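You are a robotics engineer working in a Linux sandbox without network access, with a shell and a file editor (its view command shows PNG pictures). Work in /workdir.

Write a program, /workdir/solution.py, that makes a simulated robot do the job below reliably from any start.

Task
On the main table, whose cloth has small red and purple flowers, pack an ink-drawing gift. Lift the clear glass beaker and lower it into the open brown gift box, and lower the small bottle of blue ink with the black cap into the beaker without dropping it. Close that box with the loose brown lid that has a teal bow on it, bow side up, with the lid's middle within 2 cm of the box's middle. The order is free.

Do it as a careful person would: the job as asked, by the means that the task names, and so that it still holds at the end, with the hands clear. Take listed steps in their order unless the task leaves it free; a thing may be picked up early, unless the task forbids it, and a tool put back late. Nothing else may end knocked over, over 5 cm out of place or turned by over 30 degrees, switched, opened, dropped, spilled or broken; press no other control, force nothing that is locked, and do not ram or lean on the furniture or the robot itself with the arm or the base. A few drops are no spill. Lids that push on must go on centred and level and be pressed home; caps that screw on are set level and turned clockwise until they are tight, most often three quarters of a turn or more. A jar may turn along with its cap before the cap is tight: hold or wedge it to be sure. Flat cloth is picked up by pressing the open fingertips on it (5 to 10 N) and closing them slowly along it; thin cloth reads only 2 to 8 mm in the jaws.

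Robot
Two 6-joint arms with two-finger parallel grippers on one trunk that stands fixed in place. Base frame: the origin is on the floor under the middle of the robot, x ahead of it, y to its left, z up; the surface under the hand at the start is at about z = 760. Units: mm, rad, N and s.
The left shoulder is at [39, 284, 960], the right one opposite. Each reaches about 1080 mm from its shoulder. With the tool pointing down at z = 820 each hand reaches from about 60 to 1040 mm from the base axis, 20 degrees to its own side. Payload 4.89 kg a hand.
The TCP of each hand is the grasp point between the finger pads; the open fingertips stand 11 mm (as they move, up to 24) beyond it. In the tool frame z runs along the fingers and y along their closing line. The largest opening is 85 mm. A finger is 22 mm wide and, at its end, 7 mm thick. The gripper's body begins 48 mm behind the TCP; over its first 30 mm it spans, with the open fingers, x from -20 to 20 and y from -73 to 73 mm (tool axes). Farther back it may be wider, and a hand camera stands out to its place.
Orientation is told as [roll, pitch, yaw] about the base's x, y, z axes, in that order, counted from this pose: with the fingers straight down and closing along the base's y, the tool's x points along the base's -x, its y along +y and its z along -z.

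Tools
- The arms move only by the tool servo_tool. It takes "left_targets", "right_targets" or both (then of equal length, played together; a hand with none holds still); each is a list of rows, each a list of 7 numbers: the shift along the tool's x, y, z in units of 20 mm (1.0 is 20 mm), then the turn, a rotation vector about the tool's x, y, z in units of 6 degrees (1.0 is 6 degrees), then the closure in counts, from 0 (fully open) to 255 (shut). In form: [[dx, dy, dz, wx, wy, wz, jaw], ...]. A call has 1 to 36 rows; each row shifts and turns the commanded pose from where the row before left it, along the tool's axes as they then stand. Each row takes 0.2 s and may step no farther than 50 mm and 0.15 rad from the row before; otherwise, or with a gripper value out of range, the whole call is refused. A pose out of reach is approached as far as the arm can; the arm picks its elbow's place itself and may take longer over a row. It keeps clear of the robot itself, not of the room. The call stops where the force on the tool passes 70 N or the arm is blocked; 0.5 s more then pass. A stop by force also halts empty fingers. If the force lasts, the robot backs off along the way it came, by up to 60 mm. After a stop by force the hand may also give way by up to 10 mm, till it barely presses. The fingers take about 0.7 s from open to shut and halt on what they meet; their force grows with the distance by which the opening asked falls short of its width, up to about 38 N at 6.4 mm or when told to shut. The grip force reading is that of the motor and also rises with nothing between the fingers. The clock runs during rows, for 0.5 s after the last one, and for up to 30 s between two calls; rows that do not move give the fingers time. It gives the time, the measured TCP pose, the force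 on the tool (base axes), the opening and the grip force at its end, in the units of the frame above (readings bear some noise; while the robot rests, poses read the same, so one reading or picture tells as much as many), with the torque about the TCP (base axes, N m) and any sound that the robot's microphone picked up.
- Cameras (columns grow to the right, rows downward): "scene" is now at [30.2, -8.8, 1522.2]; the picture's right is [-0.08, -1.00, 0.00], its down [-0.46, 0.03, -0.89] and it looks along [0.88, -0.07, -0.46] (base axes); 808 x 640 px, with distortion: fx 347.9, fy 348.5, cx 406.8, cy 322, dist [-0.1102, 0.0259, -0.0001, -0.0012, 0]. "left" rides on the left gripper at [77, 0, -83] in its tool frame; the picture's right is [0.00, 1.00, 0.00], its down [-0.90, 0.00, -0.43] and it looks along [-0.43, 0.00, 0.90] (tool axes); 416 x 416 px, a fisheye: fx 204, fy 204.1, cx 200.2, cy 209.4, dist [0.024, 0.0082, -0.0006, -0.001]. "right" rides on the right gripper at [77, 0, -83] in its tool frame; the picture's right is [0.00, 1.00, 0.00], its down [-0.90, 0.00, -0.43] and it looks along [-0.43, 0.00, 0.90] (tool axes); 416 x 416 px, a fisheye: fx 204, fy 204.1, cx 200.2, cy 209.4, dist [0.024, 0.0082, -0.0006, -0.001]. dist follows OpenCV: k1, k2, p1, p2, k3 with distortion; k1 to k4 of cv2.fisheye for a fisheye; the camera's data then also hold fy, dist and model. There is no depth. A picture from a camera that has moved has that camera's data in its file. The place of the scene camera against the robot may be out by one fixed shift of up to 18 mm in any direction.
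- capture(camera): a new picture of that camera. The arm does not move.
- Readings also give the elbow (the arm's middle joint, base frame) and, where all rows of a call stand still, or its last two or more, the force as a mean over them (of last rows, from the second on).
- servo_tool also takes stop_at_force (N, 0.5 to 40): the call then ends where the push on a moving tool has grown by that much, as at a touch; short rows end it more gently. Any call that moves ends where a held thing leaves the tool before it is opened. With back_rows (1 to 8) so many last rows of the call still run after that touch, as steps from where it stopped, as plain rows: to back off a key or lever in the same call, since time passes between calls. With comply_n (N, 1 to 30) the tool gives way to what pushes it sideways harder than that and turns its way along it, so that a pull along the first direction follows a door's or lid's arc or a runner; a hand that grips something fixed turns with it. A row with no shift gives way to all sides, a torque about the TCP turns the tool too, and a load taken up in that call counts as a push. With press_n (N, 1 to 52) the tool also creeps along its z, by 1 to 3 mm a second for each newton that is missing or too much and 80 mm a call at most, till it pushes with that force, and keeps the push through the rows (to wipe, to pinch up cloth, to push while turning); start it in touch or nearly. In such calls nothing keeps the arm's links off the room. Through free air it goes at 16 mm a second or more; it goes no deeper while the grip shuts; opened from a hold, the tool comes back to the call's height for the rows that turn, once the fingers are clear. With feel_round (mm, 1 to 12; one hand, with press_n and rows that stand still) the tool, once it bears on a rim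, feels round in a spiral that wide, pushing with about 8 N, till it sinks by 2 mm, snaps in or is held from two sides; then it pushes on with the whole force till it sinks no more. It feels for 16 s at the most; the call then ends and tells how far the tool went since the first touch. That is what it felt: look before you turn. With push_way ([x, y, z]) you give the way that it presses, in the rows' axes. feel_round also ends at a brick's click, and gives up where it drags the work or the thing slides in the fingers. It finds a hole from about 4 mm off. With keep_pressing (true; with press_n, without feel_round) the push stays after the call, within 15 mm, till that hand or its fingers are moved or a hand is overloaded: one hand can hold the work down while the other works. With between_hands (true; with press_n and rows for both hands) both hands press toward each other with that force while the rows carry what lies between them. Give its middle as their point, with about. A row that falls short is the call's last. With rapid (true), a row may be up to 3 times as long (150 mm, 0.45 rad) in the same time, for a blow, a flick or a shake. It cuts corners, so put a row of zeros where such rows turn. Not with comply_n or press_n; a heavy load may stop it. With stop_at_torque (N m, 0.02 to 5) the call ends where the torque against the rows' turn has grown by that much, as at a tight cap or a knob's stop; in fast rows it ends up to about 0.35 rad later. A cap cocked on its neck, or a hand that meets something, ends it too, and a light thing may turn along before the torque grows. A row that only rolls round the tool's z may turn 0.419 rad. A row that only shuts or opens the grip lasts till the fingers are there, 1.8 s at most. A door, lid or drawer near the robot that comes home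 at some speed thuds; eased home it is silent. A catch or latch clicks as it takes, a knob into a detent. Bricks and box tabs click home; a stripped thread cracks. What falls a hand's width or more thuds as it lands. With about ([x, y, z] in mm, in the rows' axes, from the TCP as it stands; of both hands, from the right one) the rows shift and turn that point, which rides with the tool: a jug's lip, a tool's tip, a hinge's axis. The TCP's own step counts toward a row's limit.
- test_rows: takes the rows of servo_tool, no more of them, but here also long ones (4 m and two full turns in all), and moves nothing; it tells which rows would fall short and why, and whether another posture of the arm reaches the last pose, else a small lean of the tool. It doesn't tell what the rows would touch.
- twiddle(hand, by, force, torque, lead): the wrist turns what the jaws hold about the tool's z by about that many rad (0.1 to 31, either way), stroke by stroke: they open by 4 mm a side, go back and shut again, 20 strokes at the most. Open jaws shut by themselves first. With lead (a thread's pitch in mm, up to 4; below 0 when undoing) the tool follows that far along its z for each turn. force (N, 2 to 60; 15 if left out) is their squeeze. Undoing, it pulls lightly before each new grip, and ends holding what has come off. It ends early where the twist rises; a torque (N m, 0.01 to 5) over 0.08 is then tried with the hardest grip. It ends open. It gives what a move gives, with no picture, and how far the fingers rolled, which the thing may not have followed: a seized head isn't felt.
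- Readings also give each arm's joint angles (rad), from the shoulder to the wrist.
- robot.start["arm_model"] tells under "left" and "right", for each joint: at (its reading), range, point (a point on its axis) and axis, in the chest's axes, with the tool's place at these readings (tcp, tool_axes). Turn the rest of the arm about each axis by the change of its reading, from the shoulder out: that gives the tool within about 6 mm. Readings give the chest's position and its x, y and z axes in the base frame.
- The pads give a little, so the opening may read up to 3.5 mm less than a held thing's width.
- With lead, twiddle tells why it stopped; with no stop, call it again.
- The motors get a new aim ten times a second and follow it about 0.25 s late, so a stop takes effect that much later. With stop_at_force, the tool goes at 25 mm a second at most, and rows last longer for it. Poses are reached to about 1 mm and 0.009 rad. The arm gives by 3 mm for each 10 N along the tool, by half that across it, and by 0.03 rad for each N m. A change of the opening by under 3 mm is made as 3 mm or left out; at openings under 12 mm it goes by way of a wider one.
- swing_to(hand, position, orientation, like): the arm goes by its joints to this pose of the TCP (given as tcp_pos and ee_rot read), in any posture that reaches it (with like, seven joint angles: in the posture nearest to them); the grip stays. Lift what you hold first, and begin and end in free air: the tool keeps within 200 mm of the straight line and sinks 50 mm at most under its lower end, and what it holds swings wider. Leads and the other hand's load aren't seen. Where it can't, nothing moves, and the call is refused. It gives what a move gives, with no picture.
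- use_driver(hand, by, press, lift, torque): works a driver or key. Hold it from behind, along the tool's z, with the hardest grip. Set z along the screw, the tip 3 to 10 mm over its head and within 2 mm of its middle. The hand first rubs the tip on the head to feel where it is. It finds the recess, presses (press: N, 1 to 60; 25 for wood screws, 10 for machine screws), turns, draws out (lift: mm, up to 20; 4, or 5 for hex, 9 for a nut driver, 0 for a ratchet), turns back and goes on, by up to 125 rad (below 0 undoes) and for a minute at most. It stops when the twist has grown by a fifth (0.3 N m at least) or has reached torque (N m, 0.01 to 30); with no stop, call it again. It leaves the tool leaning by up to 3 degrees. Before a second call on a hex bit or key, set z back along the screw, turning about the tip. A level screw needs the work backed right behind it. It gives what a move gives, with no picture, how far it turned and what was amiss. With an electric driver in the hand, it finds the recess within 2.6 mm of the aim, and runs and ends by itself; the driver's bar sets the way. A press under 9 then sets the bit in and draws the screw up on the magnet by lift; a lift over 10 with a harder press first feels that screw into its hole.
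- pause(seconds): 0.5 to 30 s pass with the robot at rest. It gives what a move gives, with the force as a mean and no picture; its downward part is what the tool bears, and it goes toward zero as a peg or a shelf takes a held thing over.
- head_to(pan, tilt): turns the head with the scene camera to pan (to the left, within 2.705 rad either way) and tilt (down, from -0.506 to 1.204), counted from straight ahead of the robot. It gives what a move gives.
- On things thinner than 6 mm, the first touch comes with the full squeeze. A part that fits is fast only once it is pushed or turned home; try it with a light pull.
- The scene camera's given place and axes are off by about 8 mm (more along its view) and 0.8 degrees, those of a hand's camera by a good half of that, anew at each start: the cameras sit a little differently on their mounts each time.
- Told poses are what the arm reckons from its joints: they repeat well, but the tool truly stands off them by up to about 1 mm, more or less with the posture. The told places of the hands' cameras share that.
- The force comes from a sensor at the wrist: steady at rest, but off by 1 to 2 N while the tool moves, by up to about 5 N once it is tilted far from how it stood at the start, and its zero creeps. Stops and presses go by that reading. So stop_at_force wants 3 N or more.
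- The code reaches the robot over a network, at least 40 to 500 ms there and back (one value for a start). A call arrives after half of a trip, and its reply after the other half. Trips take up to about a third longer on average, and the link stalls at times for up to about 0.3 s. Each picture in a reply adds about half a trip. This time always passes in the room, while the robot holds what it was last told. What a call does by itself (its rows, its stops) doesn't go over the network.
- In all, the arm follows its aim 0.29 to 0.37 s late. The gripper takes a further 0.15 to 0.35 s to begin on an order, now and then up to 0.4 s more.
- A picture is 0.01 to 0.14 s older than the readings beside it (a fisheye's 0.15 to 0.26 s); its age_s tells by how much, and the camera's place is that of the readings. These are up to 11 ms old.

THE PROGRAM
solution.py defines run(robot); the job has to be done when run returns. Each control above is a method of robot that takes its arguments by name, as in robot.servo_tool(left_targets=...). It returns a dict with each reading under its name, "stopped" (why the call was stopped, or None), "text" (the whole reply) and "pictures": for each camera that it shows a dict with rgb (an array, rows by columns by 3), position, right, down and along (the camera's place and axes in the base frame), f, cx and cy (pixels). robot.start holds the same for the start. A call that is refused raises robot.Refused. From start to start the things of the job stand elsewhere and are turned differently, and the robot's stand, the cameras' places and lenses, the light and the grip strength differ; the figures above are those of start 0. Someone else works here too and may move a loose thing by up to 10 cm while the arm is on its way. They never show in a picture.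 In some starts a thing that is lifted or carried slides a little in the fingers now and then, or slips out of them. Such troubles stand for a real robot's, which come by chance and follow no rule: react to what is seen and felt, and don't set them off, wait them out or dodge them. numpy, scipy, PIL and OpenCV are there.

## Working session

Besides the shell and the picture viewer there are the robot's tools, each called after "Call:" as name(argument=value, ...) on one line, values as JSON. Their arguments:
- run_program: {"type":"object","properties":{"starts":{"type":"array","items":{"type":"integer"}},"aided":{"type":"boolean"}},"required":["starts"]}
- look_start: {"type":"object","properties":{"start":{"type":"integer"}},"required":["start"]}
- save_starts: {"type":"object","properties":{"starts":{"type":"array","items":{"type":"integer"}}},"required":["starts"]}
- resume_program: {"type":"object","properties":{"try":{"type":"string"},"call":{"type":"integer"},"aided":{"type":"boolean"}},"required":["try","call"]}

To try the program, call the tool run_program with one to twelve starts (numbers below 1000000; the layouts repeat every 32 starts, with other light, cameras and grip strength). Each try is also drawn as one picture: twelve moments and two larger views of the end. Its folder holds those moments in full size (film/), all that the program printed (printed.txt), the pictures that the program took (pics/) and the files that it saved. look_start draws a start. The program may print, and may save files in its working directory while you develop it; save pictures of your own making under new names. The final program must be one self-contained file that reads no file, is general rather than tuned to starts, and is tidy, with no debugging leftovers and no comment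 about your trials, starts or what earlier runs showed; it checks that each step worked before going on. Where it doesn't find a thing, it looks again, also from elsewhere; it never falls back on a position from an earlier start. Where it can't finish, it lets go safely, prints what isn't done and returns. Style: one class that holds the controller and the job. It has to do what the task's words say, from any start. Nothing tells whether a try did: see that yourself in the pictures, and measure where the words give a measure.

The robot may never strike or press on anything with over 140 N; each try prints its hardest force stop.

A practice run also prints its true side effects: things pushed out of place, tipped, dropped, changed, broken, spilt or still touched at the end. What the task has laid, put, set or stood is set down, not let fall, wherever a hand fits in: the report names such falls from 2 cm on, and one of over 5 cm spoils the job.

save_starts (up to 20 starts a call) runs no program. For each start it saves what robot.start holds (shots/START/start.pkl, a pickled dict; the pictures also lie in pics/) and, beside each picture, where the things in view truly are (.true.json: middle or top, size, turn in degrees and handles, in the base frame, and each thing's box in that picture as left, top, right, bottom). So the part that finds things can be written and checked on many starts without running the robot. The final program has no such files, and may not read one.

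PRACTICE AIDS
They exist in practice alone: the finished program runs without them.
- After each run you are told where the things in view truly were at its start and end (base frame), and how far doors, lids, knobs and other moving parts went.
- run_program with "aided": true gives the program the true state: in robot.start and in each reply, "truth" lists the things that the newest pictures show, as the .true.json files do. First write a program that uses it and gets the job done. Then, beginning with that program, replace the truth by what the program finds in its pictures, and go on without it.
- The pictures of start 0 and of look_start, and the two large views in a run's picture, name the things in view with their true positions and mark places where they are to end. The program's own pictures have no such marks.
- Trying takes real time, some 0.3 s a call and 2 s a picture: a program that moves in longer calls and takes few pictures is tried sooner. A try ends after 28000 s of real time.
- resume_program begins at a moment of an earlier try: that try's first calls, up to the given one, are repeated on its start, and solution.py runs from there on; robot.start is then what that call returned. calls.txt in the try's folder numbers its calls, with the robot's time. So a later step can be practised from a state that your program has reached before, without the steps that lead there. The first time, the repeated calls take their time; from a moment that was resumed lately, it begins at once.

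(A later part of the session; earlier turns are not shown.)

```bash
cd /workdir && sed -n 380,740p dev/main.py
```

```text
        cv2.fillConvexPoly(view["clear"], hull, 0.0)
        cv2.polylines(view["clear"], [hull], True, 0.0, 5)

    def camera(self, view, mount=None):
        """Where a picture's camera truly stood, and its axes."""
        mount = self.mount[view["camera"]] if mount is None else mount
        return view["position"] + view["axes"] @ mount[:3], view["axes"] @ turn("xyz", mount[3:])

    def project(self, view, points):
        origin, axes = self.camera(view)
        x, y, z = np.moveaxis((points - origin) @ axes, -1, 0)
        k = view["dist"]
        if view["model"] == "fisheye":
            off_axis = np.hypot(x, y) + 1e-9
            angle = np.minimum(np.arctan2(off_axis, z), 1.6)
            gain = angle * np.polyval([k[3], k[2], k[1], k[0], 1.0], angle ** 2) / off_axis
            u, v = x * gain, y * gain
        else:
            x, y = np.clip(x / np.maximum(z, 1.0), -3, 3), np.clip(y / np.maximum(z, 1.0), -3, 3)
            square = x * x + y * y
            gain = np.polyval([k[4], k[1], k[0], 1.0], square)
            u = x * gain + 2 * k[2] * x * y + k[3] * (square + 2 * x * x)
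            v = y * gain + k[2] * (square + 2 * y * y) + 2 * k[3] * x * y
        return np.stack([view["f"] * u + view["cx"], view["fy"] * v + view["cy"]], -1)

    @staticmethod
    def sample(image, pixels):
        table = pixels.reshape(-1, pixels.shape[-2], 2).astype(np.float32)
        return cv2.remap(np.asarray(image, np.float32), table, None, cv2.INTER_LINEAR).reshape(pixels.shape[:-1])

    def on_plane(self, view, image, z, grid=GRID):
        """An image laid out on a level plane."""
        return self.sample(image, self.project(view, np.dstack([grid, np.full(grid.shape[:2], z)])))

    @staticmethod
    def unhidden(view, name):
        """Where a thing's outline can show: not behind the hand or its load, nor the beaker's behind the bottle."""
        if name != "beaker":
            return view["clear"]
        return view["clear"] * (1.0 - cv2.dilate(np.maximum(view["ink"], view["black"]), np.ones((3, 3))))

    def share(self, view, colour, points):
        """How much of a colour the unhidden ones of these points show."""
        pixels = self.project(view, points)
        clear = self.sample(view["clear"], pixels)
        return float(self.sample(view[colour], pixels) @ clear / (clear.sum() + 1e-6))

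    # ------------------------------------------------------------------ camera mounts

    def note_cloth(self, view):
        """Keep the cloth's printed marks in a hand camera's picture, to calibrate that camera by."""
        origin, axes = self.camera(view)
        corner = origin[:2] + 60.0 * axes[:2, 2] - 220.0
        grid = corner + np.dstack(np.meshgrid(np.arange(440.0), np.arange(440.0)))
        cloth = cv2.blur(self.on_plane(view, view["cloth"], TABLE, grid), (41, 41))
        clear = cv2.blur(self.on_plane(view, view["clear"], TABLE, grid), (21, 21))
        grey = np.clip(self.on_plane(view, -200.0 * view["darkness"], TABLE, grid), 0, 255).astype(np.uint8)
        marks, looks = cv2.SIFT_create(contrastThreshold=0.02).detectAndCompute(
            grey, ((cloth > 0.45) & (clear > 0.98)).astype(np.uint8))
        if len(marks) > 10:
            points = np.c_[corner + np.array([mark.pt for mark in marks]), np.full(len(marks), TABLE)]
            self.cloth_marks[view["camera"]].append({
                "position": view["position"], "axes": view["axes"], "rays": (points - origin) @ axes, "looks": looks})

    def calibrate(self, hand):
        """Find how the hand's camera sits on its mount: its pictures must agree on where the marks lie."""
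        shots = self.cloth_marks[hand]

        def ground(shot, mount, chosen=slice(None)):
            origin, axes = self.camera(shot, mount)
            rays = shot["rays"][chosen] @ axes.T
            offsets = rays * ((TABLE - origin[2]) / rays[:, 2:])
            return (origin + offsets)[:, :2], np.linalg.norm(offsets, axis=1)

        pairs = []
        for count, one in enumerate(shots):
            for other in shots[:count]:
                spread = ground(one, self.mount[hand])[0][:, None] - ground(other, self.mount[hand])[0]
                near = (np.linalg.norm(spread, axis=2) < 25.0).astype(np.uint8)
                found = sorted(cv2.BFMatcher().match(one["looks"], other["looks"], near), key=lambda m: m.distance)
                found = np.array([(m.queryIdx, m.trainIdx) for m in found[:120] if m.distance < 180.0])
                if len(found) > 10:
                    pairs.append((one, found[:, 0], other, found[:, 1]))

        def misfit(mount, scale):
            errors = [mount / [4.0, 4.0, 4.0, 0.5, 0.5, 0.5]]
            for one, its_marks, other, their_marks in pairs:
                (a, a_range), (b, b_range) = ground(one, mount, its_marks), ground(other, mount, their_marks)
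                errors.append(softened((a - b) * 500.0 / (a_range + b_range)[:, None], scale).ravel() * 0.5)
            return np.concatenate(errors)

        for scale in (4.0, 0.8):
            self.mount[hand] = least_squares(misfit, self.mount[hand], args=(scale,)).x

    def ready(self, hand, place):
        """Before a hand's first work, calibrate its camera on pictures from several sides and heights."""
        self.use(hand)
        if self.cloth_marks[hand]:
            return
        offset = (place[:3] - self.base(hand)) * [1, 1, 0]
        distance = np.linalg.norm(offset)
        outward = offset / distance
        spot = self.base(hand) * [1, 1, 0] + np.clip(distance, 620.0, 780.0) * outward + TABLE * UP
        aside = np.cross(UP, outward)
        views = [self.look(hand, spot + shift * aside, height, spin)
                 for shift, height, spin in ((-70.0, 370.0, -70.0), (70.0, 265.0, 30.0), (0.0, 300.0, 140.0))]
        for view in views:
            self.note_cloth(view)
        self.calibrate(hand)

    # ------------------------------------------------------------------ finding things

    def likelihood(self, view, name, z=TABLE):
        """A map over the grid of how much a picture looks like the thing standing there, at height z."""
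        def mean(colour, height, radius, hole=-1.0):
            steps = np.arange(-int(radius / CELL), int(radius / CELL) + 1) * CELL
            distance = np.hypot(steps[:, None], steps)
            kernel = ((distance <= radius) & (distance > hole)).astype(np.float32)
            return cv2.filter2D(self.on_plane(view, view[colour] * view["clear"], z + height), -1, kernel / kernel.sum())

        if name == "beaker":
            return mean("beige", BEAKER_FLOOR, 26) - 1.5 * mean("beige", BEAKER_FLOOR, 55, 42)
        if name == "bottle":
            return mean("blue", 40, 20) * (1.0 + mean("black", 66, 10)) - 2.0 * mean("blue", 40, 100, 75)
        bow = np.minimum(1.0, 1.5 * mean("teal", LID[2] + 8, 14))
        if name == "lid":
            return bow * mean("brown", LID[2], 55, 32) ** 2
        body = np.minimum(mean("brown", 10, 52), mean("brown", BOX[2] - 5, 52))
        return body ** 2 * mean("shade", BOX[2], 45) - mean("brown", 55, 165, 135) - 10.0 * mean("teal", 55, 45)

    def candidates(self, name, views, count=3):
        """The likeliest places for a thing, from pictures that need not agree exactly."""
        total = 0.0
        for view in views:
            on_cloth = ramp(cv2.blur(self.on_plane(view, view["cloth"], TABLE), (49, 49)), 0.05, 0.2)
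            score = np.maximum(self.likelihood(view, name) * on_cloth, 0).astype(np.float32)
            total += cv2.dilate(score, np.ones((7, 7), np.uint8)) + 0.3 * score
        distance = np.min([np.linalg.norm(GRID - self.base(hand)[:2], axis=2) for hand in SIDE], 0)
        total *= (300.0 < distance) & (distance < 1150.0)
        places = []
        while len(places) < count and total.max() > 0.25:
            places.append(GRID[np.unravel_index(total.argmax(), total.shape)])
            total[np.linalg.norm(GRID - places[-1], axis=2) < 90.0] = 0
        return places

    def outline(self, view, shape, pose, count=160):
        """Points round a convex shape's silhouette, in its own axes, and their outward normals in the picture."""
        rays = placed(shape, pose) - self.camera(view)[0]
        facing = Rotation.align_vectors([UP], [rays.mean(0)])[0].apply(rays)
        loop = shape[cv2.convexHull((facing[:, :2] / facing[:, 2:]).astype(np.float32), returnPoints=False)[:, 0]]
        loop = np.r_[loop, loop[:1]]
        way = np.r_[0, np.cumsum(np.linalg.norm(np.diff(loop, axis=0), axis=1))]
        stations = (np.arange(count) + 0.5) * way[-1] / count
        points, onward = [np.array([np.interp(stations + step, way, column) for column in loop.T]).T for step in (0, 0.1)]
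        pixels = self.project(view, placed(points, pose))
        normals = (self.project(view, placed(onward, pose)) - pixels)[:, ::-1] * [1, -1]
        normals /= np.linalg.norm(normals, axis=1, keepdims=True) + 1e-9
        return points, normals * np.sign(((pixels - pixels.mean(0)) * normals).sum())

    def search(self, view, name, centre, span):
        """Level poses round a centre whose silhouette best parts the thing's colour from the rest, the best first."""
        shape, colour, edge = OUTLINE[name]
        steps = np.arange(-span, span + 1, 2.0 if name == "bottle" else 4.0)
        shifts = np.array([(x, y, 0.0) for x in steps for y in steps])
        yaws = np.arange(0.0, 180.0, 5.0) if colour == "brown" else [0.0]
        scores, clear = [], self.unhidden(view, name)
        for yaw in yaws:
            pose = np.r_[centre[:5], yaw]
            points, normals = self.outline(view, shape, pose, 60)
            pixels = self.project(view, placed(points, pose) + shifts[:, None])
            inner, outer = pixels - 3.5 * normals, pixels + 3.5 * normals
            step = self.sample(view[colour], inner) - self.sample(view[colour], outer)
            if name == "beaker":
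                step = np.clip(self.sample(view[edge], inner) - self.sample(view[edge], outer), -0.2, 0.2)
                step *= self.sample(view[colour], inner)
            scores.append((step * self.sample(clear, pixels)).mean(1))
        scores = np.array(scores)
        while scores.max() > 0:
            yaw, shift = np.unravel_index(scores.argmax(), scores.shape)
            yield np.r_[centre[:3] + shifts[shift], 0.0, 0.0, yaws[yaw]]
            scores[:, np.linalg.norm(shifts - shifts[shift], axis=1) < 12.0] = 0

    def fit(self, view, name, guess, freedom, reaches):
        """Fit a thing's silhouette to the picture's edges, letting each pose value stray by about its freedom.

        Returns the pose and the share of the unhidden silhouette that found its edge.
        """
        shape, colour, edge = OUTLINE[name]
        freedom = np.array(freedom, float)
        pose, free, support, clear = guess.copy(), freedom > 0, 0.0, self.unhidden(view, name)
        for reach in reaches:
            points, normals = self.outline(view, shape, pose)
            pixels = self.project(view, placed(points, pose))
            offsets = np.arange(-reach, reach + 0.1, 0.25)
            probes = pixels[:, None] + offsets[:, None] * normals[:, None]

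            def across(image, shift):
                return self.sample(image, probes + shift * normals[:, None])

            step = cv2.blur(across(view[edge], -1.25) - across(view[edge], 1.25), (1, 7 if name == "beaker" else 3))
            valid = (across(view[colour], -2.5) > 0.4) & (across(clear, 1.0) > 0.9)
            peak = np.where(valid, step, 0).argmax(1)
            strength = np.where(valid, step, 0).max(1)
            weights = np.maximum(step - 0.7 * strength[:, None], 0) * (np.abs(offsets - offsets[peak, None]) < 2.0)
            found = (strength > 0.025) & (peak > 0) & (peak < len(offsets) - 1)
            if found.sum() < 20:
                return guess, 0.0
            edges = pixels + normals * (weights @ offsets / (weights.sum(1) + 1e-9))[:, None]

            def misfit(values):
                pose[free] = values
                errors = ((self.project(view, placed(points, pose)) - edges) * normals).sum(1)
                return np.r_[softened(errors[found], 0.6 if reach < 5 else 1.5), (values - guess[free]) / freedom[free]]

            result = least_squares(misfit, pose[free])
            pose[free] = result.x
            unhidden = max(self.sample(clear, pixels).sum(), 0.4 * len(points))
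            support = (np.abs(result.fun[:found.sum()]) < 0.7).sum() / unhidden
        return pose, support

    def measure(self, view, name, near, radius=140.0, z=TABLE):
        """The pose of a thing that stands near a place in a hand camera's picture, or None."""
        def guesses():
            yield standing(near, z, near[5])
            if name == "beaker":
                yield from islice(self.search(view, name, standing(near, z), radius), 5)
                return
            span = 32.0 if name in ("box", "rim") else 20.0
            yield from islice(self.search(view, name, standing(near, z), span), 1)
            if name != "rim":
                score = self.likelihood(view, name, z) * (np.linalg.norm(GRID - near[:2], axis=2) < radius)
                if score.max() > 0.1:
                    peak = GRID[np.unravel_index(score.argmax(), score.shape)]
                    yield from islice(self.search(view, name, standing(peak, z), span), 2)

        perched = name == "lid" and z > TABLE + LID[2]
        freedom = [20, 20, 10, 6, 6, 20] if perched else [20, 20, name == "rim", 0, 0, 20 * (name in ("box", "lid"))]
        best = (0.5, None)
        for guess in guesses():
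            pose, support = self.fit(view, name, guess, freedom, (14.0, 7.0, 3.0, 2.0) if perched else (6.0, 3.0, 2.0))
            if support > best[0] and self.plausible(view, name, pose):
                best = (support, pose)
            if best[0] > 0.85:
                break
        return best[1]

    def plausible(self, view, name, pose):
        """Whether the rest of the thing shows where its fitted outline says."""
        def share(colour, radius, height):
            return self.share(view, colour, placed(ring(radius, height), pose))

        if name == "bottle":
            return share("blue", 15, 44) > 0.3 and share("blue", 15, 44) + share("black", 15, 44) > 0.75
        if name == "beaker":
            return share("beige", 26, BEAKER_FLOOR) + share("blue", 26, BEAKER_FLOOR) > 0.4
        if name == "rim":
            return max(share("ink", radius, 44) for radius in (8, 14, 20)) > 0.15
        bow = share("teal", 10, LID[2] + 8)
        if name == "lid":
            return bow > 0.35 and share("brown", 45, LID[2]) > 0.7
        return share("teal", 10, BOX[2] + 10) < 0.2 and bow < 0.2 and share("brown", 52, BOX[2]) > 0.55

    def look(self, hand, target, height, spin=None):
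        """Take a picture from as nearly straight above a point as the arm allows."""
        here, here_axes = self.pose(hand)
        outward = (target - self.base(hand)) * [1, 1, 0]
        outward /= np.linalg.norm(outward)
        spin = self.solve(hand, here, here_axes)["spin"] if spin is None else spin
        best = (np.inf,)
        for turned in (spin, *np.arange(-160.0, 161.0, 20.0)):
            for lean in (0.0, 12.0, 24.0, 36.0):
                axes = attitude(bearing(outward) + SIDE[hand] * 9.0 + turned, lean)
                for short in (0.0, 25.0, 50.0, 80.0, 120.0, 170.0, 240.0):
                    lens = target + height * UP - short * outward
                    position = lens - axes @ CAMERA_IN_TOOL
                    _, below, ahead = (target - lens) @ axes @ CAMERA_AXES
                    dip = np.degrees(np.arctan2(below, ahead))
                    cost = 0.12 * abs(turned - spin) + 0.3 * lean + 0.4 * short + max(dip + 10, 0) + 2 * max(-32 - dip, 0)
                    if cost < best[0] and position[2] > BOX_TOP + 45.0:
                        best = min(best, (cost + self.strain(hand, position, axes), position, axes), key=lambda o: o[0])
        if best[0] == np.inf:
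            raise RuntimeError("no view of %s" % target[:2].round())
        self.opening[hand] = OPEN
        self.travel(hand, best[1], best[2])
        return self.shoot(hand)

    def inspect(self, hand, name, near):
        """Measure a thing from above, following it until it lies under the camera. Returns None if it isn't there."""
        self.ready(hand, near)
        for _ in range(3):
            view = self.look(hand, np.r_[near[:2], BOX_TOP if name == "box" else TABLE], 200.0 if name == "box" else 255.0)
            pose = self.measure(view, name, near)
            if pose is None and name == "lid":
                pose = self.measure(view, name, near, z=BOX_TOP - LID_SKIRT / 2)
            if pose is None:
                return None
            self.things[name], self.latest = pose, view
            if apart(pose, near) < 35.0:
                break
            near = pose
        return pose

    def survey(self, wide):
        """Fresh pictures of the whole table: from the head and, if wide, also from both hands."""
        for hand in SIDE:
            self.park(hand)
        self.overview = []
        for pan in (-0.3, 0.45):
            self.state.update(self.robot.head_to(pan=pan, tilt=0.75))
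            self.overview.append(self.shoot("scene"))
        for hand in SIDE if wide else ():
            self.use(hand)
            for x, y in ((600.0, 50.0), (850.0, 250.0), (620.0, 650.0 if hand == "left" else 400.0)):
                self.overview.append(self.look(hand, np.array([x, SIDE[hand] * y, TABLE]), 450.0, 140.0))

    def places(self, name):
        """Places to look for a thing: where it was last, then wherever ever wider surveys suggest it.

        A suggested place is first seen from high up, since something tall may stand there.
        """
        if name in self.things:
            yield self.things.pop(name)
        for wide in (False, True):
            self.survey(wide)
            for place in self.candidates(name, self.overview):
                hand = self.nearest_hand(place)
                self.use(hand)
                view = self.look(hand, np.r_[place, TABLE], 450.0)
                yield from [standing(seen) for seen in self.candidates(name, [view]) if apart(seen, place) < 160.0][:1]

    def find(self, name, hand=None):
        """Find a thing and measure it closely, with the given hand if that is near enough."""
        for place in self.places(name):
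            near_enough = hand and apart(place, self.base(hand)) < 1150.0
            if self.inspect(hand if near_enough else self.nearest_hand(place), name, place) is not None:
                return self.things[name]
        raise RuntimeError("the %s was not found" % name)

    # ------------------------------------------------------------------ planning grips

    def stance(self, name, pose, yaw, lean, side=0.0):
        """The tool pose that grips a thing standing at a pose; side picks the beaker's wall, left or right."""
        axes = attitude(yaw, lean, 3.0 * side)
        if name == "lid":
            height = LID[2] + 2.0 + 11.0 * abs(axes[2, 0])
            forward = 8.0 * axes[:, 2] * [1, 1, 0] / -axes[2, 2]
            return pose[:3] + height * UP + forward - axes[:, 2] * self.fingertip(34.0), axes
        if name == "bottle":
            return pose[:3] + (BOTTLE_HEIGHT - 4.0) * UP - axes[:, 2] * (self.fingertip(22.0) - 11.0), axes
        wall = pose[:3] + BEAKER_HEIGHT * UP - 36.5 * side * turn("z", yaw)[:, 1]
        return wall - axes[:, 2] * (self.fingertip(5.0) - 19.0) - min(lean / 4, 3.0) * camera_side(axes), axes

    def yaws(self, hand, place, step=10.0):
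        return bearing(place[:3] - self.base(hand)) + SIDE[hand] * 9.0 + np.arange(-180.0, 180.0, step)

    def access(self, hand, name, pose, yaw, lean, side, rise, but):
        """The cost of standing in a grip on a thing and rising from there."""
        position, axes = self.stance(name, pose, yaw, lean, side)
        cost = self.strain(hand, position, axes, rise)
        return cost if cost == np.inf else cost + self.crowding(hand, position, axes, GRIP[name][0], but)
```

```bash
cd /workdir && sed -n 740,1100p dev/main.py
```

```text
    def pick_up_cost(self, hand, name, yaw, lean, side):
        pose = self.things[name]
        cost = self.access(hand, name, pose, yaw, lean, side, 45.0, (name, "bottle") if name == "beaker" else (name,))
        if name == "beaker" and apart(self.things["bottle"], pose) < BEAKER_RIM:
            wall = pose[:3] - 36.5 * side * turn("z", yaw)[:, 1]
            cost += 12.0 * ramp(apart(wall, self.things["bottle"]), 36.0, 26.0)
        return cost

    def room_in_box(self, hand, axes, body, anchor):
        """Where the TCP best stands to set the held beaker down in the box, and the clearance there.

        body and anchor are the beaker's outline and the middle of its foot, from the TCP in base axes.
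        """
        box = self.things["box"]
        spots = placed(np.array([(x, y, BOX_FLOOR) for x in np.arange(-24.0, 25.0, 4.0) for y in range(-12, 13, 3)]), box)
        spots -= anchor
        parts = self.hand_parts(GRIP["beaker"][3])
        inner = np.r_[np.concatenate(parts[:-1]) @ axes.T, body]
        distance, outside, above = self.box_clearance(spots[:, None] + inner)
        room = np.where(outside & ~above, -distance, distance).min(1)
        room = np.minimum(room, self.box_clearance(spots[:, None] + parts[-1] @ axes.T)[0].min(1))
        best = (np.inf, None, 0.0)
        for index in np.argsort(-room)[:30]:
            if room[index] > 2.0 and self.tight(room[index]) < best[0]:
                cost = self.tight(room[index]) + self.strain(hand, spots[index], axes, BOX[2] + 10.0)
                best = min(best, (cost, spots[index], room[index]), key=lambda option: option[0])
        return best

    @staticmethod
    def tight(room):
        return 5.0 * (14.0 - min(room, 14.0))

    def beaker_body(self, pose):
        return placed(np.r_[ring(BEAKER_FOOT, 0, 24), ring(BEAKER_RIM, BEAKER_HEIGHT, 24)], pose)

    def plan_bottle(self, hand):
        """Cost, grip (yaw, lean, side) and the yaw at the beaker."""
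        inside = self.things["beaker"] + [0, 0, BEAKER_FLOOR, 0, 0, 0]
        best = (np.inf,)
        for lean in (0.0, 10.0, -10.0, 20.0, -20.0, 30.0, 40.0):
            if abs(lean) >= best[0]:
                break
            picks = [(self.pick_up_cost(hand, "bottle", yaw, lean, 0.0), yaw) for yaw in self.yaws(hand, self.things["bottle"], 20.0)]
            puts = [(self.access(hand, "bottle", inside, yaw, lean, 0.0, BEAKER_HEIGHT + 8.0, ("bottle", "beaker")), yaw)
                    for yaw in self.yaws(hand, inside, 20.0)]
            best = min(best, self.pair_up(hand, picks, puts, lean, 0.0, 1.0))
        return best

    def plan_beaker(self, hand):
        """Cost, grip (yaw, lean, side) and the yaw at the box."""
        best = (np.inf,)
        for lean in (0.0, 12.0, 20.0, 27.0, 34.0, 40.0, 46.0, 52.0):
            for side in (-1.0, 1.0):
                if 0.5 * lean >= best[0]:
                    break
                picks = [(self.pick_up_cost(hand, "beaker", yaw, lean, side), yaw) for yaw in self.yaws(hand, self.things["beaker"])]
                puts = []
                for yaw in self.yaws(hand, self.things["box"]):
                    position, axes = self.stance("beaker", standing(self.things["box"]), yaw, lean, side)
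                    if self.solve(hand, position, axes)["spare"] > -30.0:
                        foot = standing(self.things["box"]) - np.r_[position, 0, 0, 0]
                        puts.append((self.room_in_box(hand, axes, self.beaker_body(foot), foot[:3])[0], yaw))
                best = min(best, self.pair_up(hand, picks, puts, lean, side, 0.5))
        return best

    def pair_up(self, hand, picks, puts, lean, side, dislike):
        """The best pair of a yaw to pick up with and one to put down with, for one grip."""
        now = bearing(-self.pose(hand)[1][:, 0])
        return min([(np.inf,)] + [
            (pick + put + dislike * abs(lean) + 0.02 * (abs(wrap(yaw - now)) + abs(wrap(end - yaw))), (yaw, lean, side), end)
            for pick, yaw in picks if pick < np.inf for put, end in puts if put < np.inf])

    def plan_lid(self, hand):
        """Cost, grip (yaw, lean, side) and the yaw at the box; the hand turns by as much as the lid must."""
        lid, box = self.things["lid"], self.things["box"]
        seat = standing(box, LID_SEAT, box[5])
        best = (np.inf,)
        for lean in (0.0, 12.0, 20.0, 27.0, 34.0, 40.0, 46.0, 52.0, 58.0):
            for end in self.yaws(hand, box, 5.0):
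                if 0.4 * lean >= best[0]:
                    break
                put = self.strain(hand, *self.stance("lid", seat, end, lean), LID_SKIRT + 14.0)
                for half_turn in (0.0, 180.0) if put < best[0] else ():
                    yaw = end + lid[5] - box[5] + half_turn
                    picks = [(self.pick_up_cost(hand, "lid", yaw, lean, 0.0), yaw)]
                    best = min(best, self.pair_up(hand, picks, [(put, end)], lean, 0.0, 0.4))
        return best

    # ------------------------------------------------------------------ picking up and setting down

    def pick_up(self, hand, name, grip):
        """Grip a thing and lift it a little. Returns False, with nothing touched, if it has been moved meanwhile."""
        rise = {"bottle": 30.0, "beaker": 38.0, "lid": 32.0}[name]
        position, axes = self.stance(name, self.things[name], *grip)
        self.ready(hand, position)
        self.opening[hand] = GRIP[name][0]
        self.travel(hand, position + rise * UP, axes)
        if not self.confirm(hand, name, 10.0):
            return False
        position, axes = self.stance(name, self.things[name], *grip)
        self.move(hand, position + (rise - 10.0) * UP, axes)
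        if self.feel_down(hand, position, axes) and self.pose(hand)[0][2] > position[2] + 4.0:
            raise RuntimeError("the fingers met something on their way down to the " + name)
        self.grip(hand, 0.0)
        if not GRIP[name][1] < self.gap(hand) < GRIP[name][2]:
            raise RuntimeError("the fingers missed the " + name)
        self.load = {"hand": hand, "name": name, "origin": self.things[name], "origin axes": axes}
        self.take_along(self.things[name])
        self.move(hand, position + 25.0 * UP, axes, 8.0)
        self.check_load()
        return True

    def confirm(self, hand, name, within):
        """Measure a thing anew. Returns whether it stands so near to where it stood, or None if it is not seen.

        Where the fingers or their load hide it, the hand draws back for the picture and then returns.
        """
        before, (here, axes) = self.things[name], self.pose(hand)
        pose = self.measure(self.check_load() if self.load else self.shoot(hand), name, before, z=before[2])
        drawn_back = pose is None
        if drawn_back:
            self.travel(hand, self.vantage(hand, before[:3] + 50.0 * UP), axes)
            pose = self.measure(self.check_load() if self.load else self.shoot(hand), name, before, z=before[2])
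            if pose is None:
                return None
        pose[5] = before[5] + wrap(pose[5] - before[5], 180.0)
        self.things[name] = pose
        still = apart(pose, before) < within and abs(pose[5] - before[5]) < within
        if still and drawn_back:
            self.travel(hand, here, axes)
        return still

    def vantage(self, hand, point):
        """A place above and behind the hand's, from which a point shows well ahead of the fingers."""
        position, axes = self.pose(hand)
        position = position + 60.0 * UP
        for _ in range(14):
            position = position - 20.0 * camera_side(axes)
            across, _, along = (point - position) @ axes - CAMERA_IN_TOOL
            if -across < 0.1 * along:
                break
        return self.within_reach(hand, position, axes)

    def holding(self):
        return self.load is not None and self.gap(self.load["hand"]) > 1.5

    def take_along(self, pose):
        """Note the load's pose against the tool."""
        position, axes = self.pose(self.load["hand"])
        self.load.update(foot=axes.T @ (pose[:3] - position), axes=axes.T @ turn("xyz", pose[3:]))

    def load_pose(self):
        position, axes = self.pose(self.load["hand"])
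        angles = Rotation.from_matrix(axes @ self.load["axes"]).as_euler("xyz", degrees=True)
        return np.r_[position + axes @ self.load["foot"], angles]

    def check_load(self):
        """See that the load is still held and how it now sits in the fingers. Returns the picture, the load masked."""
        hand, name = self.load["hand"], self.load["name"]
        if not self.holding():
            raise RuntimeError("the %s is no longer in the fingers" % name)
        view = self.shoot(hand)
        freedom = np.array({"lid": [3, 3, 2, 4, 4, 4], "beaker": [6, 6, 2, 0, 0, 0], "bottle": [2, 2, 4, 1, 1, 0]}[name])
        best = (self.load_pose(), 0.5)
        for slack, reaches in ((1.0, (3.0, 3.0, 2.0)), (1.0, (10.0, 5.0, 2.0)), (3.0, (24.0, 12.0, 5.0, 2.0))):
            if best[1] < 0.65:
                best = max(best, self.fit(view, name, self.load_pose(), slack * freedom, reaches), key=lambda fit: fit[1])
        self.take_along(best[0])
        self.hide(view, placed(BULK[name], best[0]))
        return view

    def over(self, foot, axes):
        """The TCP's place that brings the middle of the load's underside to a point."""
        return foot - axes @ self.load["foot"]

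    def carry_to(self, name, hover):
        """Carry the load to the pose that hover() gives, until a picture shows the target where it was taken to be."""
        hand = self.load["hand"]
        for _ in range(4):
            position, axes = hover()
            self.travel(hand, self.within_reach(hand, position, axes), axes)
            seen = self.confirm(hand, name, 4.0)
            if seen:
                return
            if seen is None:
                break
        raise RuntimeError("the %s was not to be seen below the hand" % name)

    def set_down(self, foot, axes, rise):
        """Lower the load until it is felt to stand with its underside at a point, then let go and rise."""
        hand, name = self.load["hand"], self.load["name"]
        if not self.feel_down(hand, self.over(foot, axes), axes, 12.0) or self.load_pose()[2] > foot[2] + 15.0:
            raise RuntimeError("the %s did not come to stand where it should" % name)
        self.let_go(rise)

    def let_go(self, rise):
        hand, name = self.load["hand"], self.load["name"]
        self.things[name], self.load = standing(self.load_pose(), yaw=self.load_pose()[5]), None
        self.grip(hand, max(GRIP[name][3], self.gap(hand) + 6.0))
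        position, axes = self.pose(hand)
        self.move(hand, self.within_reach(hand, position + rise * UP, axes), axes, 10.0)

    def fetch(self, name, hand, plan):
        """Find a thing, plan its grip and pick it up, anew if it gets moved. Returns the grip and the yaw to end with."""
        for _ in range(4):
            self.find(name, hand())
            cost, *choice = plan(hand())
            if cost == np.inf:
                raise RuntimeError("no grip on the %s serves to bring it to its place" % name)
            if self.pick_up(hand(), name, choice[0]):
                return choice
        raise RuntimeError("the %s was never where it had just been seen" % name)

    # ------------------------------------------------------------------ the job

    def bottle_is_in_beaker(self):
        """Whether the latest picture of the beaker shows the bottle standing in it."""
        beaker = self.things["beaker"]
        bottle = self.measure(self.latest, "bottle", beaker, 40.0, beaker[2] + BEAKER_FLOOR)
        if bottle is None or apart(bottle, beaker) > BEAKER_FOOT - 10.0:
            return False
        self.things["bottle"] = bottle
        return True

    def bottle_into_beaker(self):
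        self.find("beaker")
        if self.bottle_is_in_beaker():
            return
        (_, lean, _), yaw = self.fetch(
            "bottle", lambda: self.nearest_hand(self.things.get("bottle", self.things["beaker"]), self.things["beaker"]),
            self.plan_bottle)
        hand, axes = self.load["hand"], attitude(yaw, lean)
        self.carry_to("beaker", lambda: (self.over(self.things["beaker"][:3] + (BEAKER_HEIGHT + 12.0) * UP, axes), axes))
        floor = self.things["beaker"][:3] + BEAKER_FLOOR * UP
        self.move(hand, self.over(floor + (BEAKER_HEIGHT + 2.0) * UP, axes), axes)
        self.set_down(floor, axes, 45.0)
        self.find("beaker", hand)
        if not self.bottle_is_in_beaker():
            raise RuntimeError("the bottle is not in the beaker")

    def beaker_is_in_box(self):
        """Whether a look into the box shows the beaker upright in it, with the bottle."""
        box = self.find("box")
        beaker = self.measure(self.latest, "rim", box, z=TABLE + BOX_FLOOR)
        return beaker is not None and apart(beaker, box) < 45.0

    def beaker_into_box(self):
        hand = self.nearest_hand(self.find("box"))

        def plan(hand):
            if not self.bottle_is_in_beaker():
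                raise RuntimeError("the bottle is not in the beaker")
            return self.plan_beaker(hand)

        (_, lean, side), yaw = self.fetch("beaker", lambda: hand, plan)
        axes = attitude(yaw, lean, 3.0 * side)

        def spot():
            foot = axes @ self.load["foot"]
            position = self.room_in_box(hand, axes, self.beaker_body(np.r_[foot, 0, 0, 0]), foot)[1]
            if position is None:
                raise RuntimeError("the beaker, as it is held, does not fit into the box")
            return position + foot

        self.carry_to("box", lambda: (self.over(spot() + (BOX[2] + 10.0) * UP, axes), axes))
        floor = spot()
        self.move(hand, self.over(floor + (BOX[2] + 4.0) * UP, axes), axes)
        self.set_down(floor, axes, 62.0)
        if not self.beaker_is_in_box():
            raise RuntimeError("the beaker is not in the box")

    def lid_onto_box(self):
        hand = self.nearest_hand(self.things["box"])
        (yaw, _, _), end = self.fetch("lid", lambda: hand, self.plan_lid)
        turned, shift = self.things["lid"][5] + end - yaw, np.zeros(3)

        def seat(rise=0.0, back=0.0):
            box = self.things["box"]
            axes = turn("z", turned + wrap(box[5] - turned, 180.0)) @ self.load["axes"].T
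            return self.over(np.r_[box[:2], LID_SEAT + rise] + shift - back * camera_side(axes), axes), axes

        for attempt in range(8):
            if attempt % 3 == 0:
                self.carry_to("box", lambda: seat(75.0, 165.0))
            self.travel(hand, *seat(LID_SKIRT + 8.0))
            self.check_load()
            self.move(hand, *seat(LID_SKIRT + 4.0))
            touched = self.feel_down(hand, *seat(), 5.0, 3.5)
            self.check_load()
            corners = self.lid_corners(self.load_pose())
            lift = corners[:, 2] - LID_SEAT
            if touched and np.abs(lift).max() < 6.0:
                break
            toward = (lift - lift.mean()) @ (corners - corners.mean(0)) * [1, 1, 0]
            shift += 1.6 * toward / np.linalg.norm(toward)
            position, axes = self.pose(hand)
            self.move(hand, position + (LID_SKIRT + 10.0 - lift.min()) * UP, axes, 8.0)
            self.check_load()
        else:
            raise RuntimeError("the lid would not go down over the box")
        self.let_go(50.0)
        if not self.lid_is_on_box():
            raise RuntimeError("the lid does not sit on the box")

    def lid_is_on_box(self):
        """Whether a look from above shows the lid level and fully down over the box."""
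        box = self.things["box"]
        hand = self.nearest_hand(box)
        self.use(hand)
        pose = self.measure(self.look(hand, np.r_[box[:2], BOX_TOP], 210.0), "lid", box, 40.0, LID_SEAT)
        return pose is not None and apart(pose, box) < 12.0 and np.abs(self.lid_corners(pose)[:, 2] - LID_SEAT).max() < 8.0

    @staticmethod
    def lid_corners(pose):
        return placed(cuboid(LID)[::2], pose)

    def recover(self):
        """After a failed step: put back what is still held, and raise the hands."""
        if self.holding():
            hand, foot, axes = self.load["hand"], self.load["origin"][:3], self.load["origin axes"]
            self.travel(hand, self.over(foot + 20.0 * UP, axes), axes)
            self.feel_down(hand, self.over(foot, axes), axes, 12.0)
            self.let_go(50.0)
        elif self.load:
            self.things[self.load["name"]], self.load = standing(self.load_pose()), None
        for hand in SIDE:
            position, axes = self.pose(hand)
            if position[2] < CRUISE:
                self.grip(hand, min(self.gap(hand) + 8.0, OPEN))
                self.move(hand, self.within_reach(hand, np.r_[position[:2], CRUISE], axes), axes, 10.0)

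    def pack(self, again):
        """Do what is left of the job; again means that an earlier go may have got further than it knew."""
        if "beaker into box" in self.left_to_do:
            if not (again and self.beaker_is_in_box()):
                self.bottle_into_beaker()
                self.left_to_do = ["beaker into box", "lid onto box"]
                self.beaker_into_box()
            self.left_to_do = ["lid onto box"]
            self.things = {name: pose for name, pose in self.things.items() if name in ("box", "lid")}
        if not (again and self.lid_is_on_box()):
            self.lid_onto_box()
        self.left_to_do = []

    def withdraw(self):
        self.recover()
        for hand in SIDE:
            self.park(hand)

    def attempt(self, action, *arguments):
        try:
            action(*arguments)
            return True
        except (RuntimeError, self.robot.Refused) as trouble:
            print("Trouble:", trouble)
            return False

    def run(self):
        for name in ("box", "lid", "beaker", "bottle"):
            for place in self.candidates(name, self.overview, 1):
```

```bash
cd /workdir && sed -n 1100,1120p dev/main.py; cat dev/trace.py; cat build.sh; cat runs/015_start2073/printed.txt; head -c 9000 runs/015_start2073/trace.txt | tail -c 5000
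```

```text
            for place in self.candidates(name, self.overview, 1):
                self.things[name] = standing(place)
        for count in range(6):
            if self.attempt(self.recover) and self.attempt(self.pack, count > 0):
                break
        if not self.attempt(self.withdraw):
            self.attempt(self.withdraw)
        print("Not done: %s." % ", ".join(self.left_to_do) if self.left_to_do else "The gift is packed.")


def run(robot):
    GiftPacker(robot).run()


import pickle, time, traceback
np.set_printoptions(suppress=True, precision=1, linewidth=200)
NAMES = {'rim': 'glue size beaker', 'box': 'open gift box', 'lid': 'gift box lid', 'beaker': 'glue size beaker', 'bottle': 'cobalt ink bottle'}
_say, _trace = print, open('trace.txt', 'w')


def print(*a):
    _say(*a, file=_trace, flush=True)
    if not str(a[0]).startswith((' ', 'plan_')):
        _say(str(' '.join(map(str, a)))[-160:])


LIMIT = 420


class Spy:
    t = 0
    def __init__(s, robot):
        s.r, s.start, s.Refused, s.truth, s.g = robot, robot.start, robot.Refused, {}, None
        s.note(robot.start)

    def note(s, o):
        for t in o.get('truth') or []:
            for k, v in NAMES.items():
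                if t['name'] == v and 'centre' in t:
                    s.truth[k] = t

    def __getattr__(s, n):
        def f(**k):
            if s.t > LIMIT:
                raise TimeoutError('dev limit')
            o = getattr(s.r, n)(**k)
            s.note(o)
            s.t = o.get('t', s.t)
            if n == 'servo_tool':
                h = 'left' if 'left_targets' in k else 'right'
                print(f"    t={o['t']} {h[0]} n={len(k[h + '_targets'])} {o[h + '_tcp_pos']} gap {o[h + '_finger_gap']} F {o[h + '_force']}",
                      (o['stopped'] or '')[:130], *[l for l in o['text'].split('\n') if 'sound' in l.lower() or 'heard' in l.lower()])
            return o
        return f


class Traced(GiftPacker):
    log, sups = [], []

    def tr(s, name):
        t = s.robot.truth.get(name)
        return f"true {t['centre']} yaw {t['yaw']} tilt {t['tilt']} z {t['foot_top_z']}" if t else ''

    def shoot(s, camera):
        v = super().shoot(camera)
        keys = ('rgb', 'position', 'right', 'down', 'along', 'f', 'fy', 'cx', 'cy', 'dist', 'model')
        s.log.append(dict(camera=camera, pic={k: v[k] for k in keys}, state={k: x for k, x in s.state.items() if k not in ('pictures', 'text', 'truth', 'arm_model')},
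                          mount={k: m.copy() for k, m in s.mount.items()}, truth=dict(s.robot.truth), calls=[], load=dict(s.load) if s.load else None))
        print(f'  pic {len(s.log) - 1}')
        return v

    def measure(s, view, name, near, *a, **k):
        s.sups = []
        p = super().measure(view, name, near, *a, **k)
        s.log[-1]['calls'].append((name, near.copy(), a, k, p))
        print('  measure', name, p if p is None or p[2] > 800 else p[[0, 1, 5]], 'sup', np.round(s.sups, 2).tolist(), s.tr(name))
        return p

    def fit(s, *a, **k):
        r = super().fit(*a, **k)
        s.sup = r[1]
        s.sups.append(r[1])
        return r

    def calibrate(s, hand):
        super().calibrate(hand)
        print('  mount', hand, np.array2string(s.mount[hand], precision=2))

    def check_load(s):
        name = s.load['name']
        before, s.sups = s.load_pose(), []
        v = super().check_load()
        print('  load', name, before, '->', s.load_pose(), 'support %.2f' % max(s.sups), len(s.sups), s.tr(name))
        return v


def _wrap(name):
    def f(s, *a, **k):
        t = time.process_time()
        r = getattr(GiftPacker, name)(s, *a, **k)
        print(name, a, [np.round(x, 1) if x is not None else x for x in r], '%.1fs' % (time.process_time() - t))
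        return r
    setattr(Traced, name, f)


for _n in dir(GiftPacker):
    if _n.startswith('plan_'):
        _wrap(_n)


def run(robot):
    g = Traced(Spy(robot))
    g.sup = 0
    try:
        g.run()
    except Exception:
        print(' ', traceback.format_exc()[-900:])
        print(traceback.format_exc()[-150:])
    finally:
        pickle.dump(g.log, open('log.pkl', 'wb'))
        print('  END t=%s' % g.state['t'])
#!/bin/sh
cd /workdir; cat dev/main.py dev/trace.py > solution.py; python3 -m py_compile solution.py; date
Trouble: the fingers met something on their way down to the lid
Trouble: the fingers met something on their way down to the lid
Trouble: the fingers met something on their way down to the lid
Trouble: the fingers met something on their way down to the lid
Trouble: the fingers met something on their way down to the lid
Trouble: the fingers met something on their way down to the lid
Not done: lid onto box.
67.5, 860.5] gap 14.7 F [-0.7, -0.8, -0.3] 
    t=108.5 l n=8 [864.9, 267.4, 921.7] gap 14.7 F [0.2, -1.2, -0.7] 
    t=110.8 l n=8 [914.1, 335.4, 984.6] gap 85.1 F [-0.2, 0.0, -0.2] 
  pic 17
  measure box [883.2 263.8 131.3] sup [0.98] 
  measure rim [897.2 255.5   0. ] sup [0.15, 1.0] 
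    t=114.8 l n=15 [955.2, 160.5, 918.5] gap 85.1 F [-0.4, -1.0, -0.4] 
  pic 18
  measure lid [1044.3  133.7   44.9] sup [0.0, 1.0] 
plan_lid ('left',) [np.float64(24.9), array([186.8,  34. ,   0. ]), np.float64(93.2)] 0.2s
    t=123.4 l n=36 [873.6, 182.4, 928.1] gap 66.0 F [-1.7, 0.2, -0.4] 
    t=127.7 l n=18 [1037.0, 133.4, 837.5] gap 66.0 F [-2.6, -2.0, -2.2] 
  pic 19
  measure lid [1060.3  191.3   46.6] sup [0.0, 0.46, 1.01] 
    t=131.0 l n=12 [955.5, 185.7, 917.9] gap 85.1 F [-1.3, -0.7, -1.7] 
  pic 20
  measure lid [1067.7  215.7   46.5] sup [0.0, 0.99] 
plan_lid ('left',) [np.float64(36.3), array([-206.6,   34. ,    0. ]), np.float64(-121.8)] 0.1s
    t=139.2 l n=36 [917.3, 236.1, 927.8] gap 66.0 F [2.5, -1.3, -0.3] 
    t=143.3 l n=17 [1060.7, 218.7, 837.8] gap 66.0 F [-1.2, -2.5, -1.2] 
  pic 21
  measure lid [1067.8  216.3   46.6] sup [1.02] 
    t=144.5 l n=2 [1061.6, 220.0, 828.5] gap 66.0 F [-1.6, -2.5, -1.8] 
    t=145.7 l n=6 [1061.7, 219.7, 826.4] gap 66.0 F [-0.9, -2.4, -2.6] stopped in row 3 (left hand): the force on the tool changed by as much as was asked; the commanded pose now lies on the row's line
Trouble: the fingers met something on their way down to the lid
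    t=146.9 l n=1 [1061.7, 219.7, 826.6] gap 73.9 F [-0.7, -2.4, -2.6] 
    t=150.0 l n=12 [1062.1, 220.6, 927.6] gap 73.9 F [-1.6, -3.0, -2.5] 
    t=152.7 l n=10 [813.3, 295.8, 996.3] gap 85.1 F [0.3, 0.4, -0.2] 
  pic 22
  measure lid None sup [0.95, 0.95] 
    t=155.5 l n=8 [967.1, 252.2, 917.2] gap 85.1 F [-0.6, -1.0, -0.5] 
  pic 23
  measure lid [1068.2  216.1   46.6] sup [0.99] 
plan_lid ('left',) [np.float64(35.5), array([-201.5,   34. ,    0. ]), np.float64(-116.8)] 0.2s
    t=158.9 l n=12 [1061.3, 219.5, 837.9] gap 66.0 F [-2.5, -2.2, -1.7] 
  pic 24
  measure lid [1067.5  216.2   46.7] sup [1.02] 
    t=160.2 l n=2 [1060.3, 219.3, 827.7] gap 66.0 F [-1.9, -2.0, -1.8] 
    t=161.3 l n=5 [1060.3, 219.3, 824.9] gap 66.0 F [-1.8, -3.7, -2.1] stopped in row 3 (left hand): the force on the tool changed by as much as was asked; the commanded pose now lies on the row's line
Trouble: the fingers met something on their way down to the lid
    t=162.6 l n=1 [1060.3, 219.5, 825.0] gap 73.9 F [-1.6, -2.7, -2.5] 
    t=165.7 l n=12 [1060.2, 219.4, 927.8] gap 73.9 F [-1.3, -3.1, -1.3] 
    t=168.3 l n=10 [811.7, 291.5, 995.7] gap 85.1 F [0.0, -0.1, -0.3] 
  pic 25
  measure lid None sup [0.96, 0.96] 
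    t=171.1 l n=8 [966.1, 251.0, 917.6] gap 85.1 F [-1.1, -1.2, -0.4] 
  pic 26
  measure lid [1068.1  216.2   46.5] sup [0.99] 
plan_lid ('left',) [np.float64(35.5), array([-201.6,   34. ,    0. ]), np.float64(-116.8)] 0.2s
    t=174.5 l n=12 [1061.1, 219.2, 837.6] gap 66.0 F [-1.8, -2.2, -1.3] 
  pic 27
  measure lid [1067.4  216.2   46.6] sup [1.03] 
    t=175.8 l n=2 [1059.9, 219.1, 827.9] gap 66.0 F [-1.7, -2.5, -1.9] 
    t=176.9 l n=5 [1060.1, 219.2, 824.8] gap 66.0 F [-1.6, -2.9, -1.9] stopped in row 3 (left hand): the force on the tool changed by as much as was asked; the commanded pose now lies on the row's line
Trouble: the fingers met something on their way down to the lid
    t=178.1 l n=1 [1060.1, 219.3, 825.1] gap 73.9 F [-0.8, -2.8, -1.0] 
    t=181.2 l n=12 [1060.0, 218.9, 928.3] gap 73.9 F [-2.2, -3.1, -2.1] 
    t=183.9 l n=10 [812.2, 292.9, 994.9] gap 85.1 F [-0.3, 0.0, 1.0] 
  pic 28
  measure lid None sup [0.96, 0.96] 
    t=186.5 l n=8 [965.3, 249.7, 918.4] gap 85.1 F [0.0, -1.4, -1.0] 
  pic 29
  measure lid [1067.7  215.7   46.5] sup [0.99] 
plan_lid ('left',) [np.float64(35.6), array([-206.6,   34. ,    0. ]), np.float64(-121.8)] 0.2s
    t=189.9 l n=12 [1060.9, 218.8, 837.4] gap 66.0 F [-1.8, -2.4, -0.9] 
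  pic 30
  measure lid [1067.2  216.    46.7] sup [1.03] 
    t=191.2 l n=2 [1060.4, 219.9, 827.7] gap 66.0 F [-1.3, -2.9, -2.1] 
    t=192.2 l n=5 [1060.3, 219.8, 825.2] gap 66.0 F [-1.6, -2.9, -1.3] stopped in row 3 (left hand): the force on the tool changed by as much as was asked; the commanded pose now lies on the row's line
Trouble: the fingers met something on their way down to the lid
    t=193.5 l n=1 [1060.2, 219.8, 825.6] gap 73.9 F [-1.4, -2.9, -1.1] 
    t=196.6 l n=12 [1060.5, 219.7, 928.1] gap 73.9 F [-1.0, -2.7, -1.5] 
    t=199.2 l n=10 [812.9, 294.7, 995.1] gap 85.1 F [0.7, -0.4, -0.6] 
  pic 31
  measure lid None sup [0.96, 0.96] 
    t=201.9 l n=8 [965.7, 252.0, 916.9] gap 85.1 F [-0.3, -0.8, -0.5] 
  pic 32
  measure lid [1068.1  216.1   46.5] sup [0.99] 
plan_lid ('left',) [np.float64(35.7), array([-201.5,   34. ,    0. ]), np.float64(-116.8)] 0.2s
    t=205.3 l n=12 [1061.4, 218.9, 837.4] gap 66.0 F [-1.5, -2.1, -1.8] 
  pic 33
  measure lid [1067.5  216.1   46.6] sup [1.01] 
    t=206.6 l n=2 
```

```bash
cd /workdir && cat dev/off.py dev/show.py; ls runs/015_start2073 runs/015_start2073/film; cp dev/main.py dev/main_v15.py
```

```text
"""Offline harness on logs of the new format."""
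import sys, pickle, importlib.util, numpy as np, cv2
np.set_printoptions(suppress=True, precision=1, linewidth=200)
spec = importlib.util.spec_from_file_location('main', '/workdir/dev/main.py'); M = importlib.util.module_from_spec(spec); spec.loader.exec_module(M)
import glob
def log(run):
    p = glob.glob(f'/workdir/runs/{run}*/log.pkl')
    return pickle.load(open(sorted(p)[0], 'rb'))
class R:
    def __init__(s, st): s.start = dict(st, pictures={})
def packer(e):
    g = M.GiftPacker(R(e['state']))
    g.mount = {k: m.copy() for k, m in e['mount'].items()}
    g.load = e.get('load')
    return g, g.develop(e['camera'], e['pic'])
def tpose(e, name):
    t = e['truth'][name]
    return np.array([t['centre'][0], t['centre'][1], t['foot_top_z'][0], 0, 0, t['yaw']], float)
def draw(g, v, name, pose, img, col, S=2):
    pts, n = g.outline(v, M.OUTLINE[name][0], pose)
    for p in g.project(v, M.placed(pts, pose))[::2]:
        cv2.circle(img, tuple(int(x) for x in np.round((p + 0.5) * S - 0.5)), 1, col, -1)
def up(a, S=2):
    a = np.asarray(a)
    if a.dtype != np.uint8: a = np.clip(a * 255, 0, 255).astype(np.uint8)
    if a.ndim == 2: a = np.dstack([a] * 3)
    return cv2.resize(a, None, fx=S, fy=S, interpolation=cv2.INTER_CUBIC)
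def sheet(imgs, cols, path='/workdir/view/a.png'):
    h = max(i.shape[0] for i in imgs); w = max(i.shape[1] for i in imgs)
    rows = (len(imgs) + cols - 1) // cols
    out = np.zeros((rows * h, cols * w, 3), np.uint8)
    for k, i in enumerate(imgs):
        out[k // cols * h:k // cols * h + i.shape[0], k % cols * w:k % cols * w + i.shape[1]] = i
    cv2.imwrite(path, out[..., ::-1])
def label(img, text):
    cv2.putText(img, str(text), (4, 16), 0, 0.55, (255, 255, 0), 2); return img
"""show.py run:idx ...  pictures with true outlines (green) and measured (red)"""
from off import *
ims=[]; S=float(sys.argv[2]) if False else 1.5
cols=int(sys.argv[1]); plain='-p' in sys.argv
for a in sys.argv[2:]:
    if a[0]=='-': continue
    run,idx=a.split(':'); L=log(run)
    for i in idx.split(','):
        e=L[int(i)]; g,v=packer(e); im=up(v['rgb'],S if e['camera']!='scene' else 1)
        if not plain and e['camera']!='scene':
            cs,_=cv2.findContours((up(v['clear'],S)[...,0]>128).astype(np.uint8),cv2.RETR_LIST,cv2.CHAIN_APPROX_NONE); cv2.drawContours(im,cs,-1,(0,120,255),1)
            for n,near,_,_,p in e['calls']:
                if p is not None: draw(g,v,n,p,im,(255,0,0),S)
        ims.append(label(im,f'{run}:{i}'))
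sheet(ims,cols)
runs/015_start2073:
calls.txt
film
film.png
log.pkl
pics
printed.txt
solution.py
trace.txt

runs/015_start2073/film:
00_0s.png
01_25s.png
02_40s.png
03_62s.png
04_74s.png
05_97s.png
06_111s.png
07_139s.png
08_155s.png
09_184s.png
10_208s.png
11_235s.png
```

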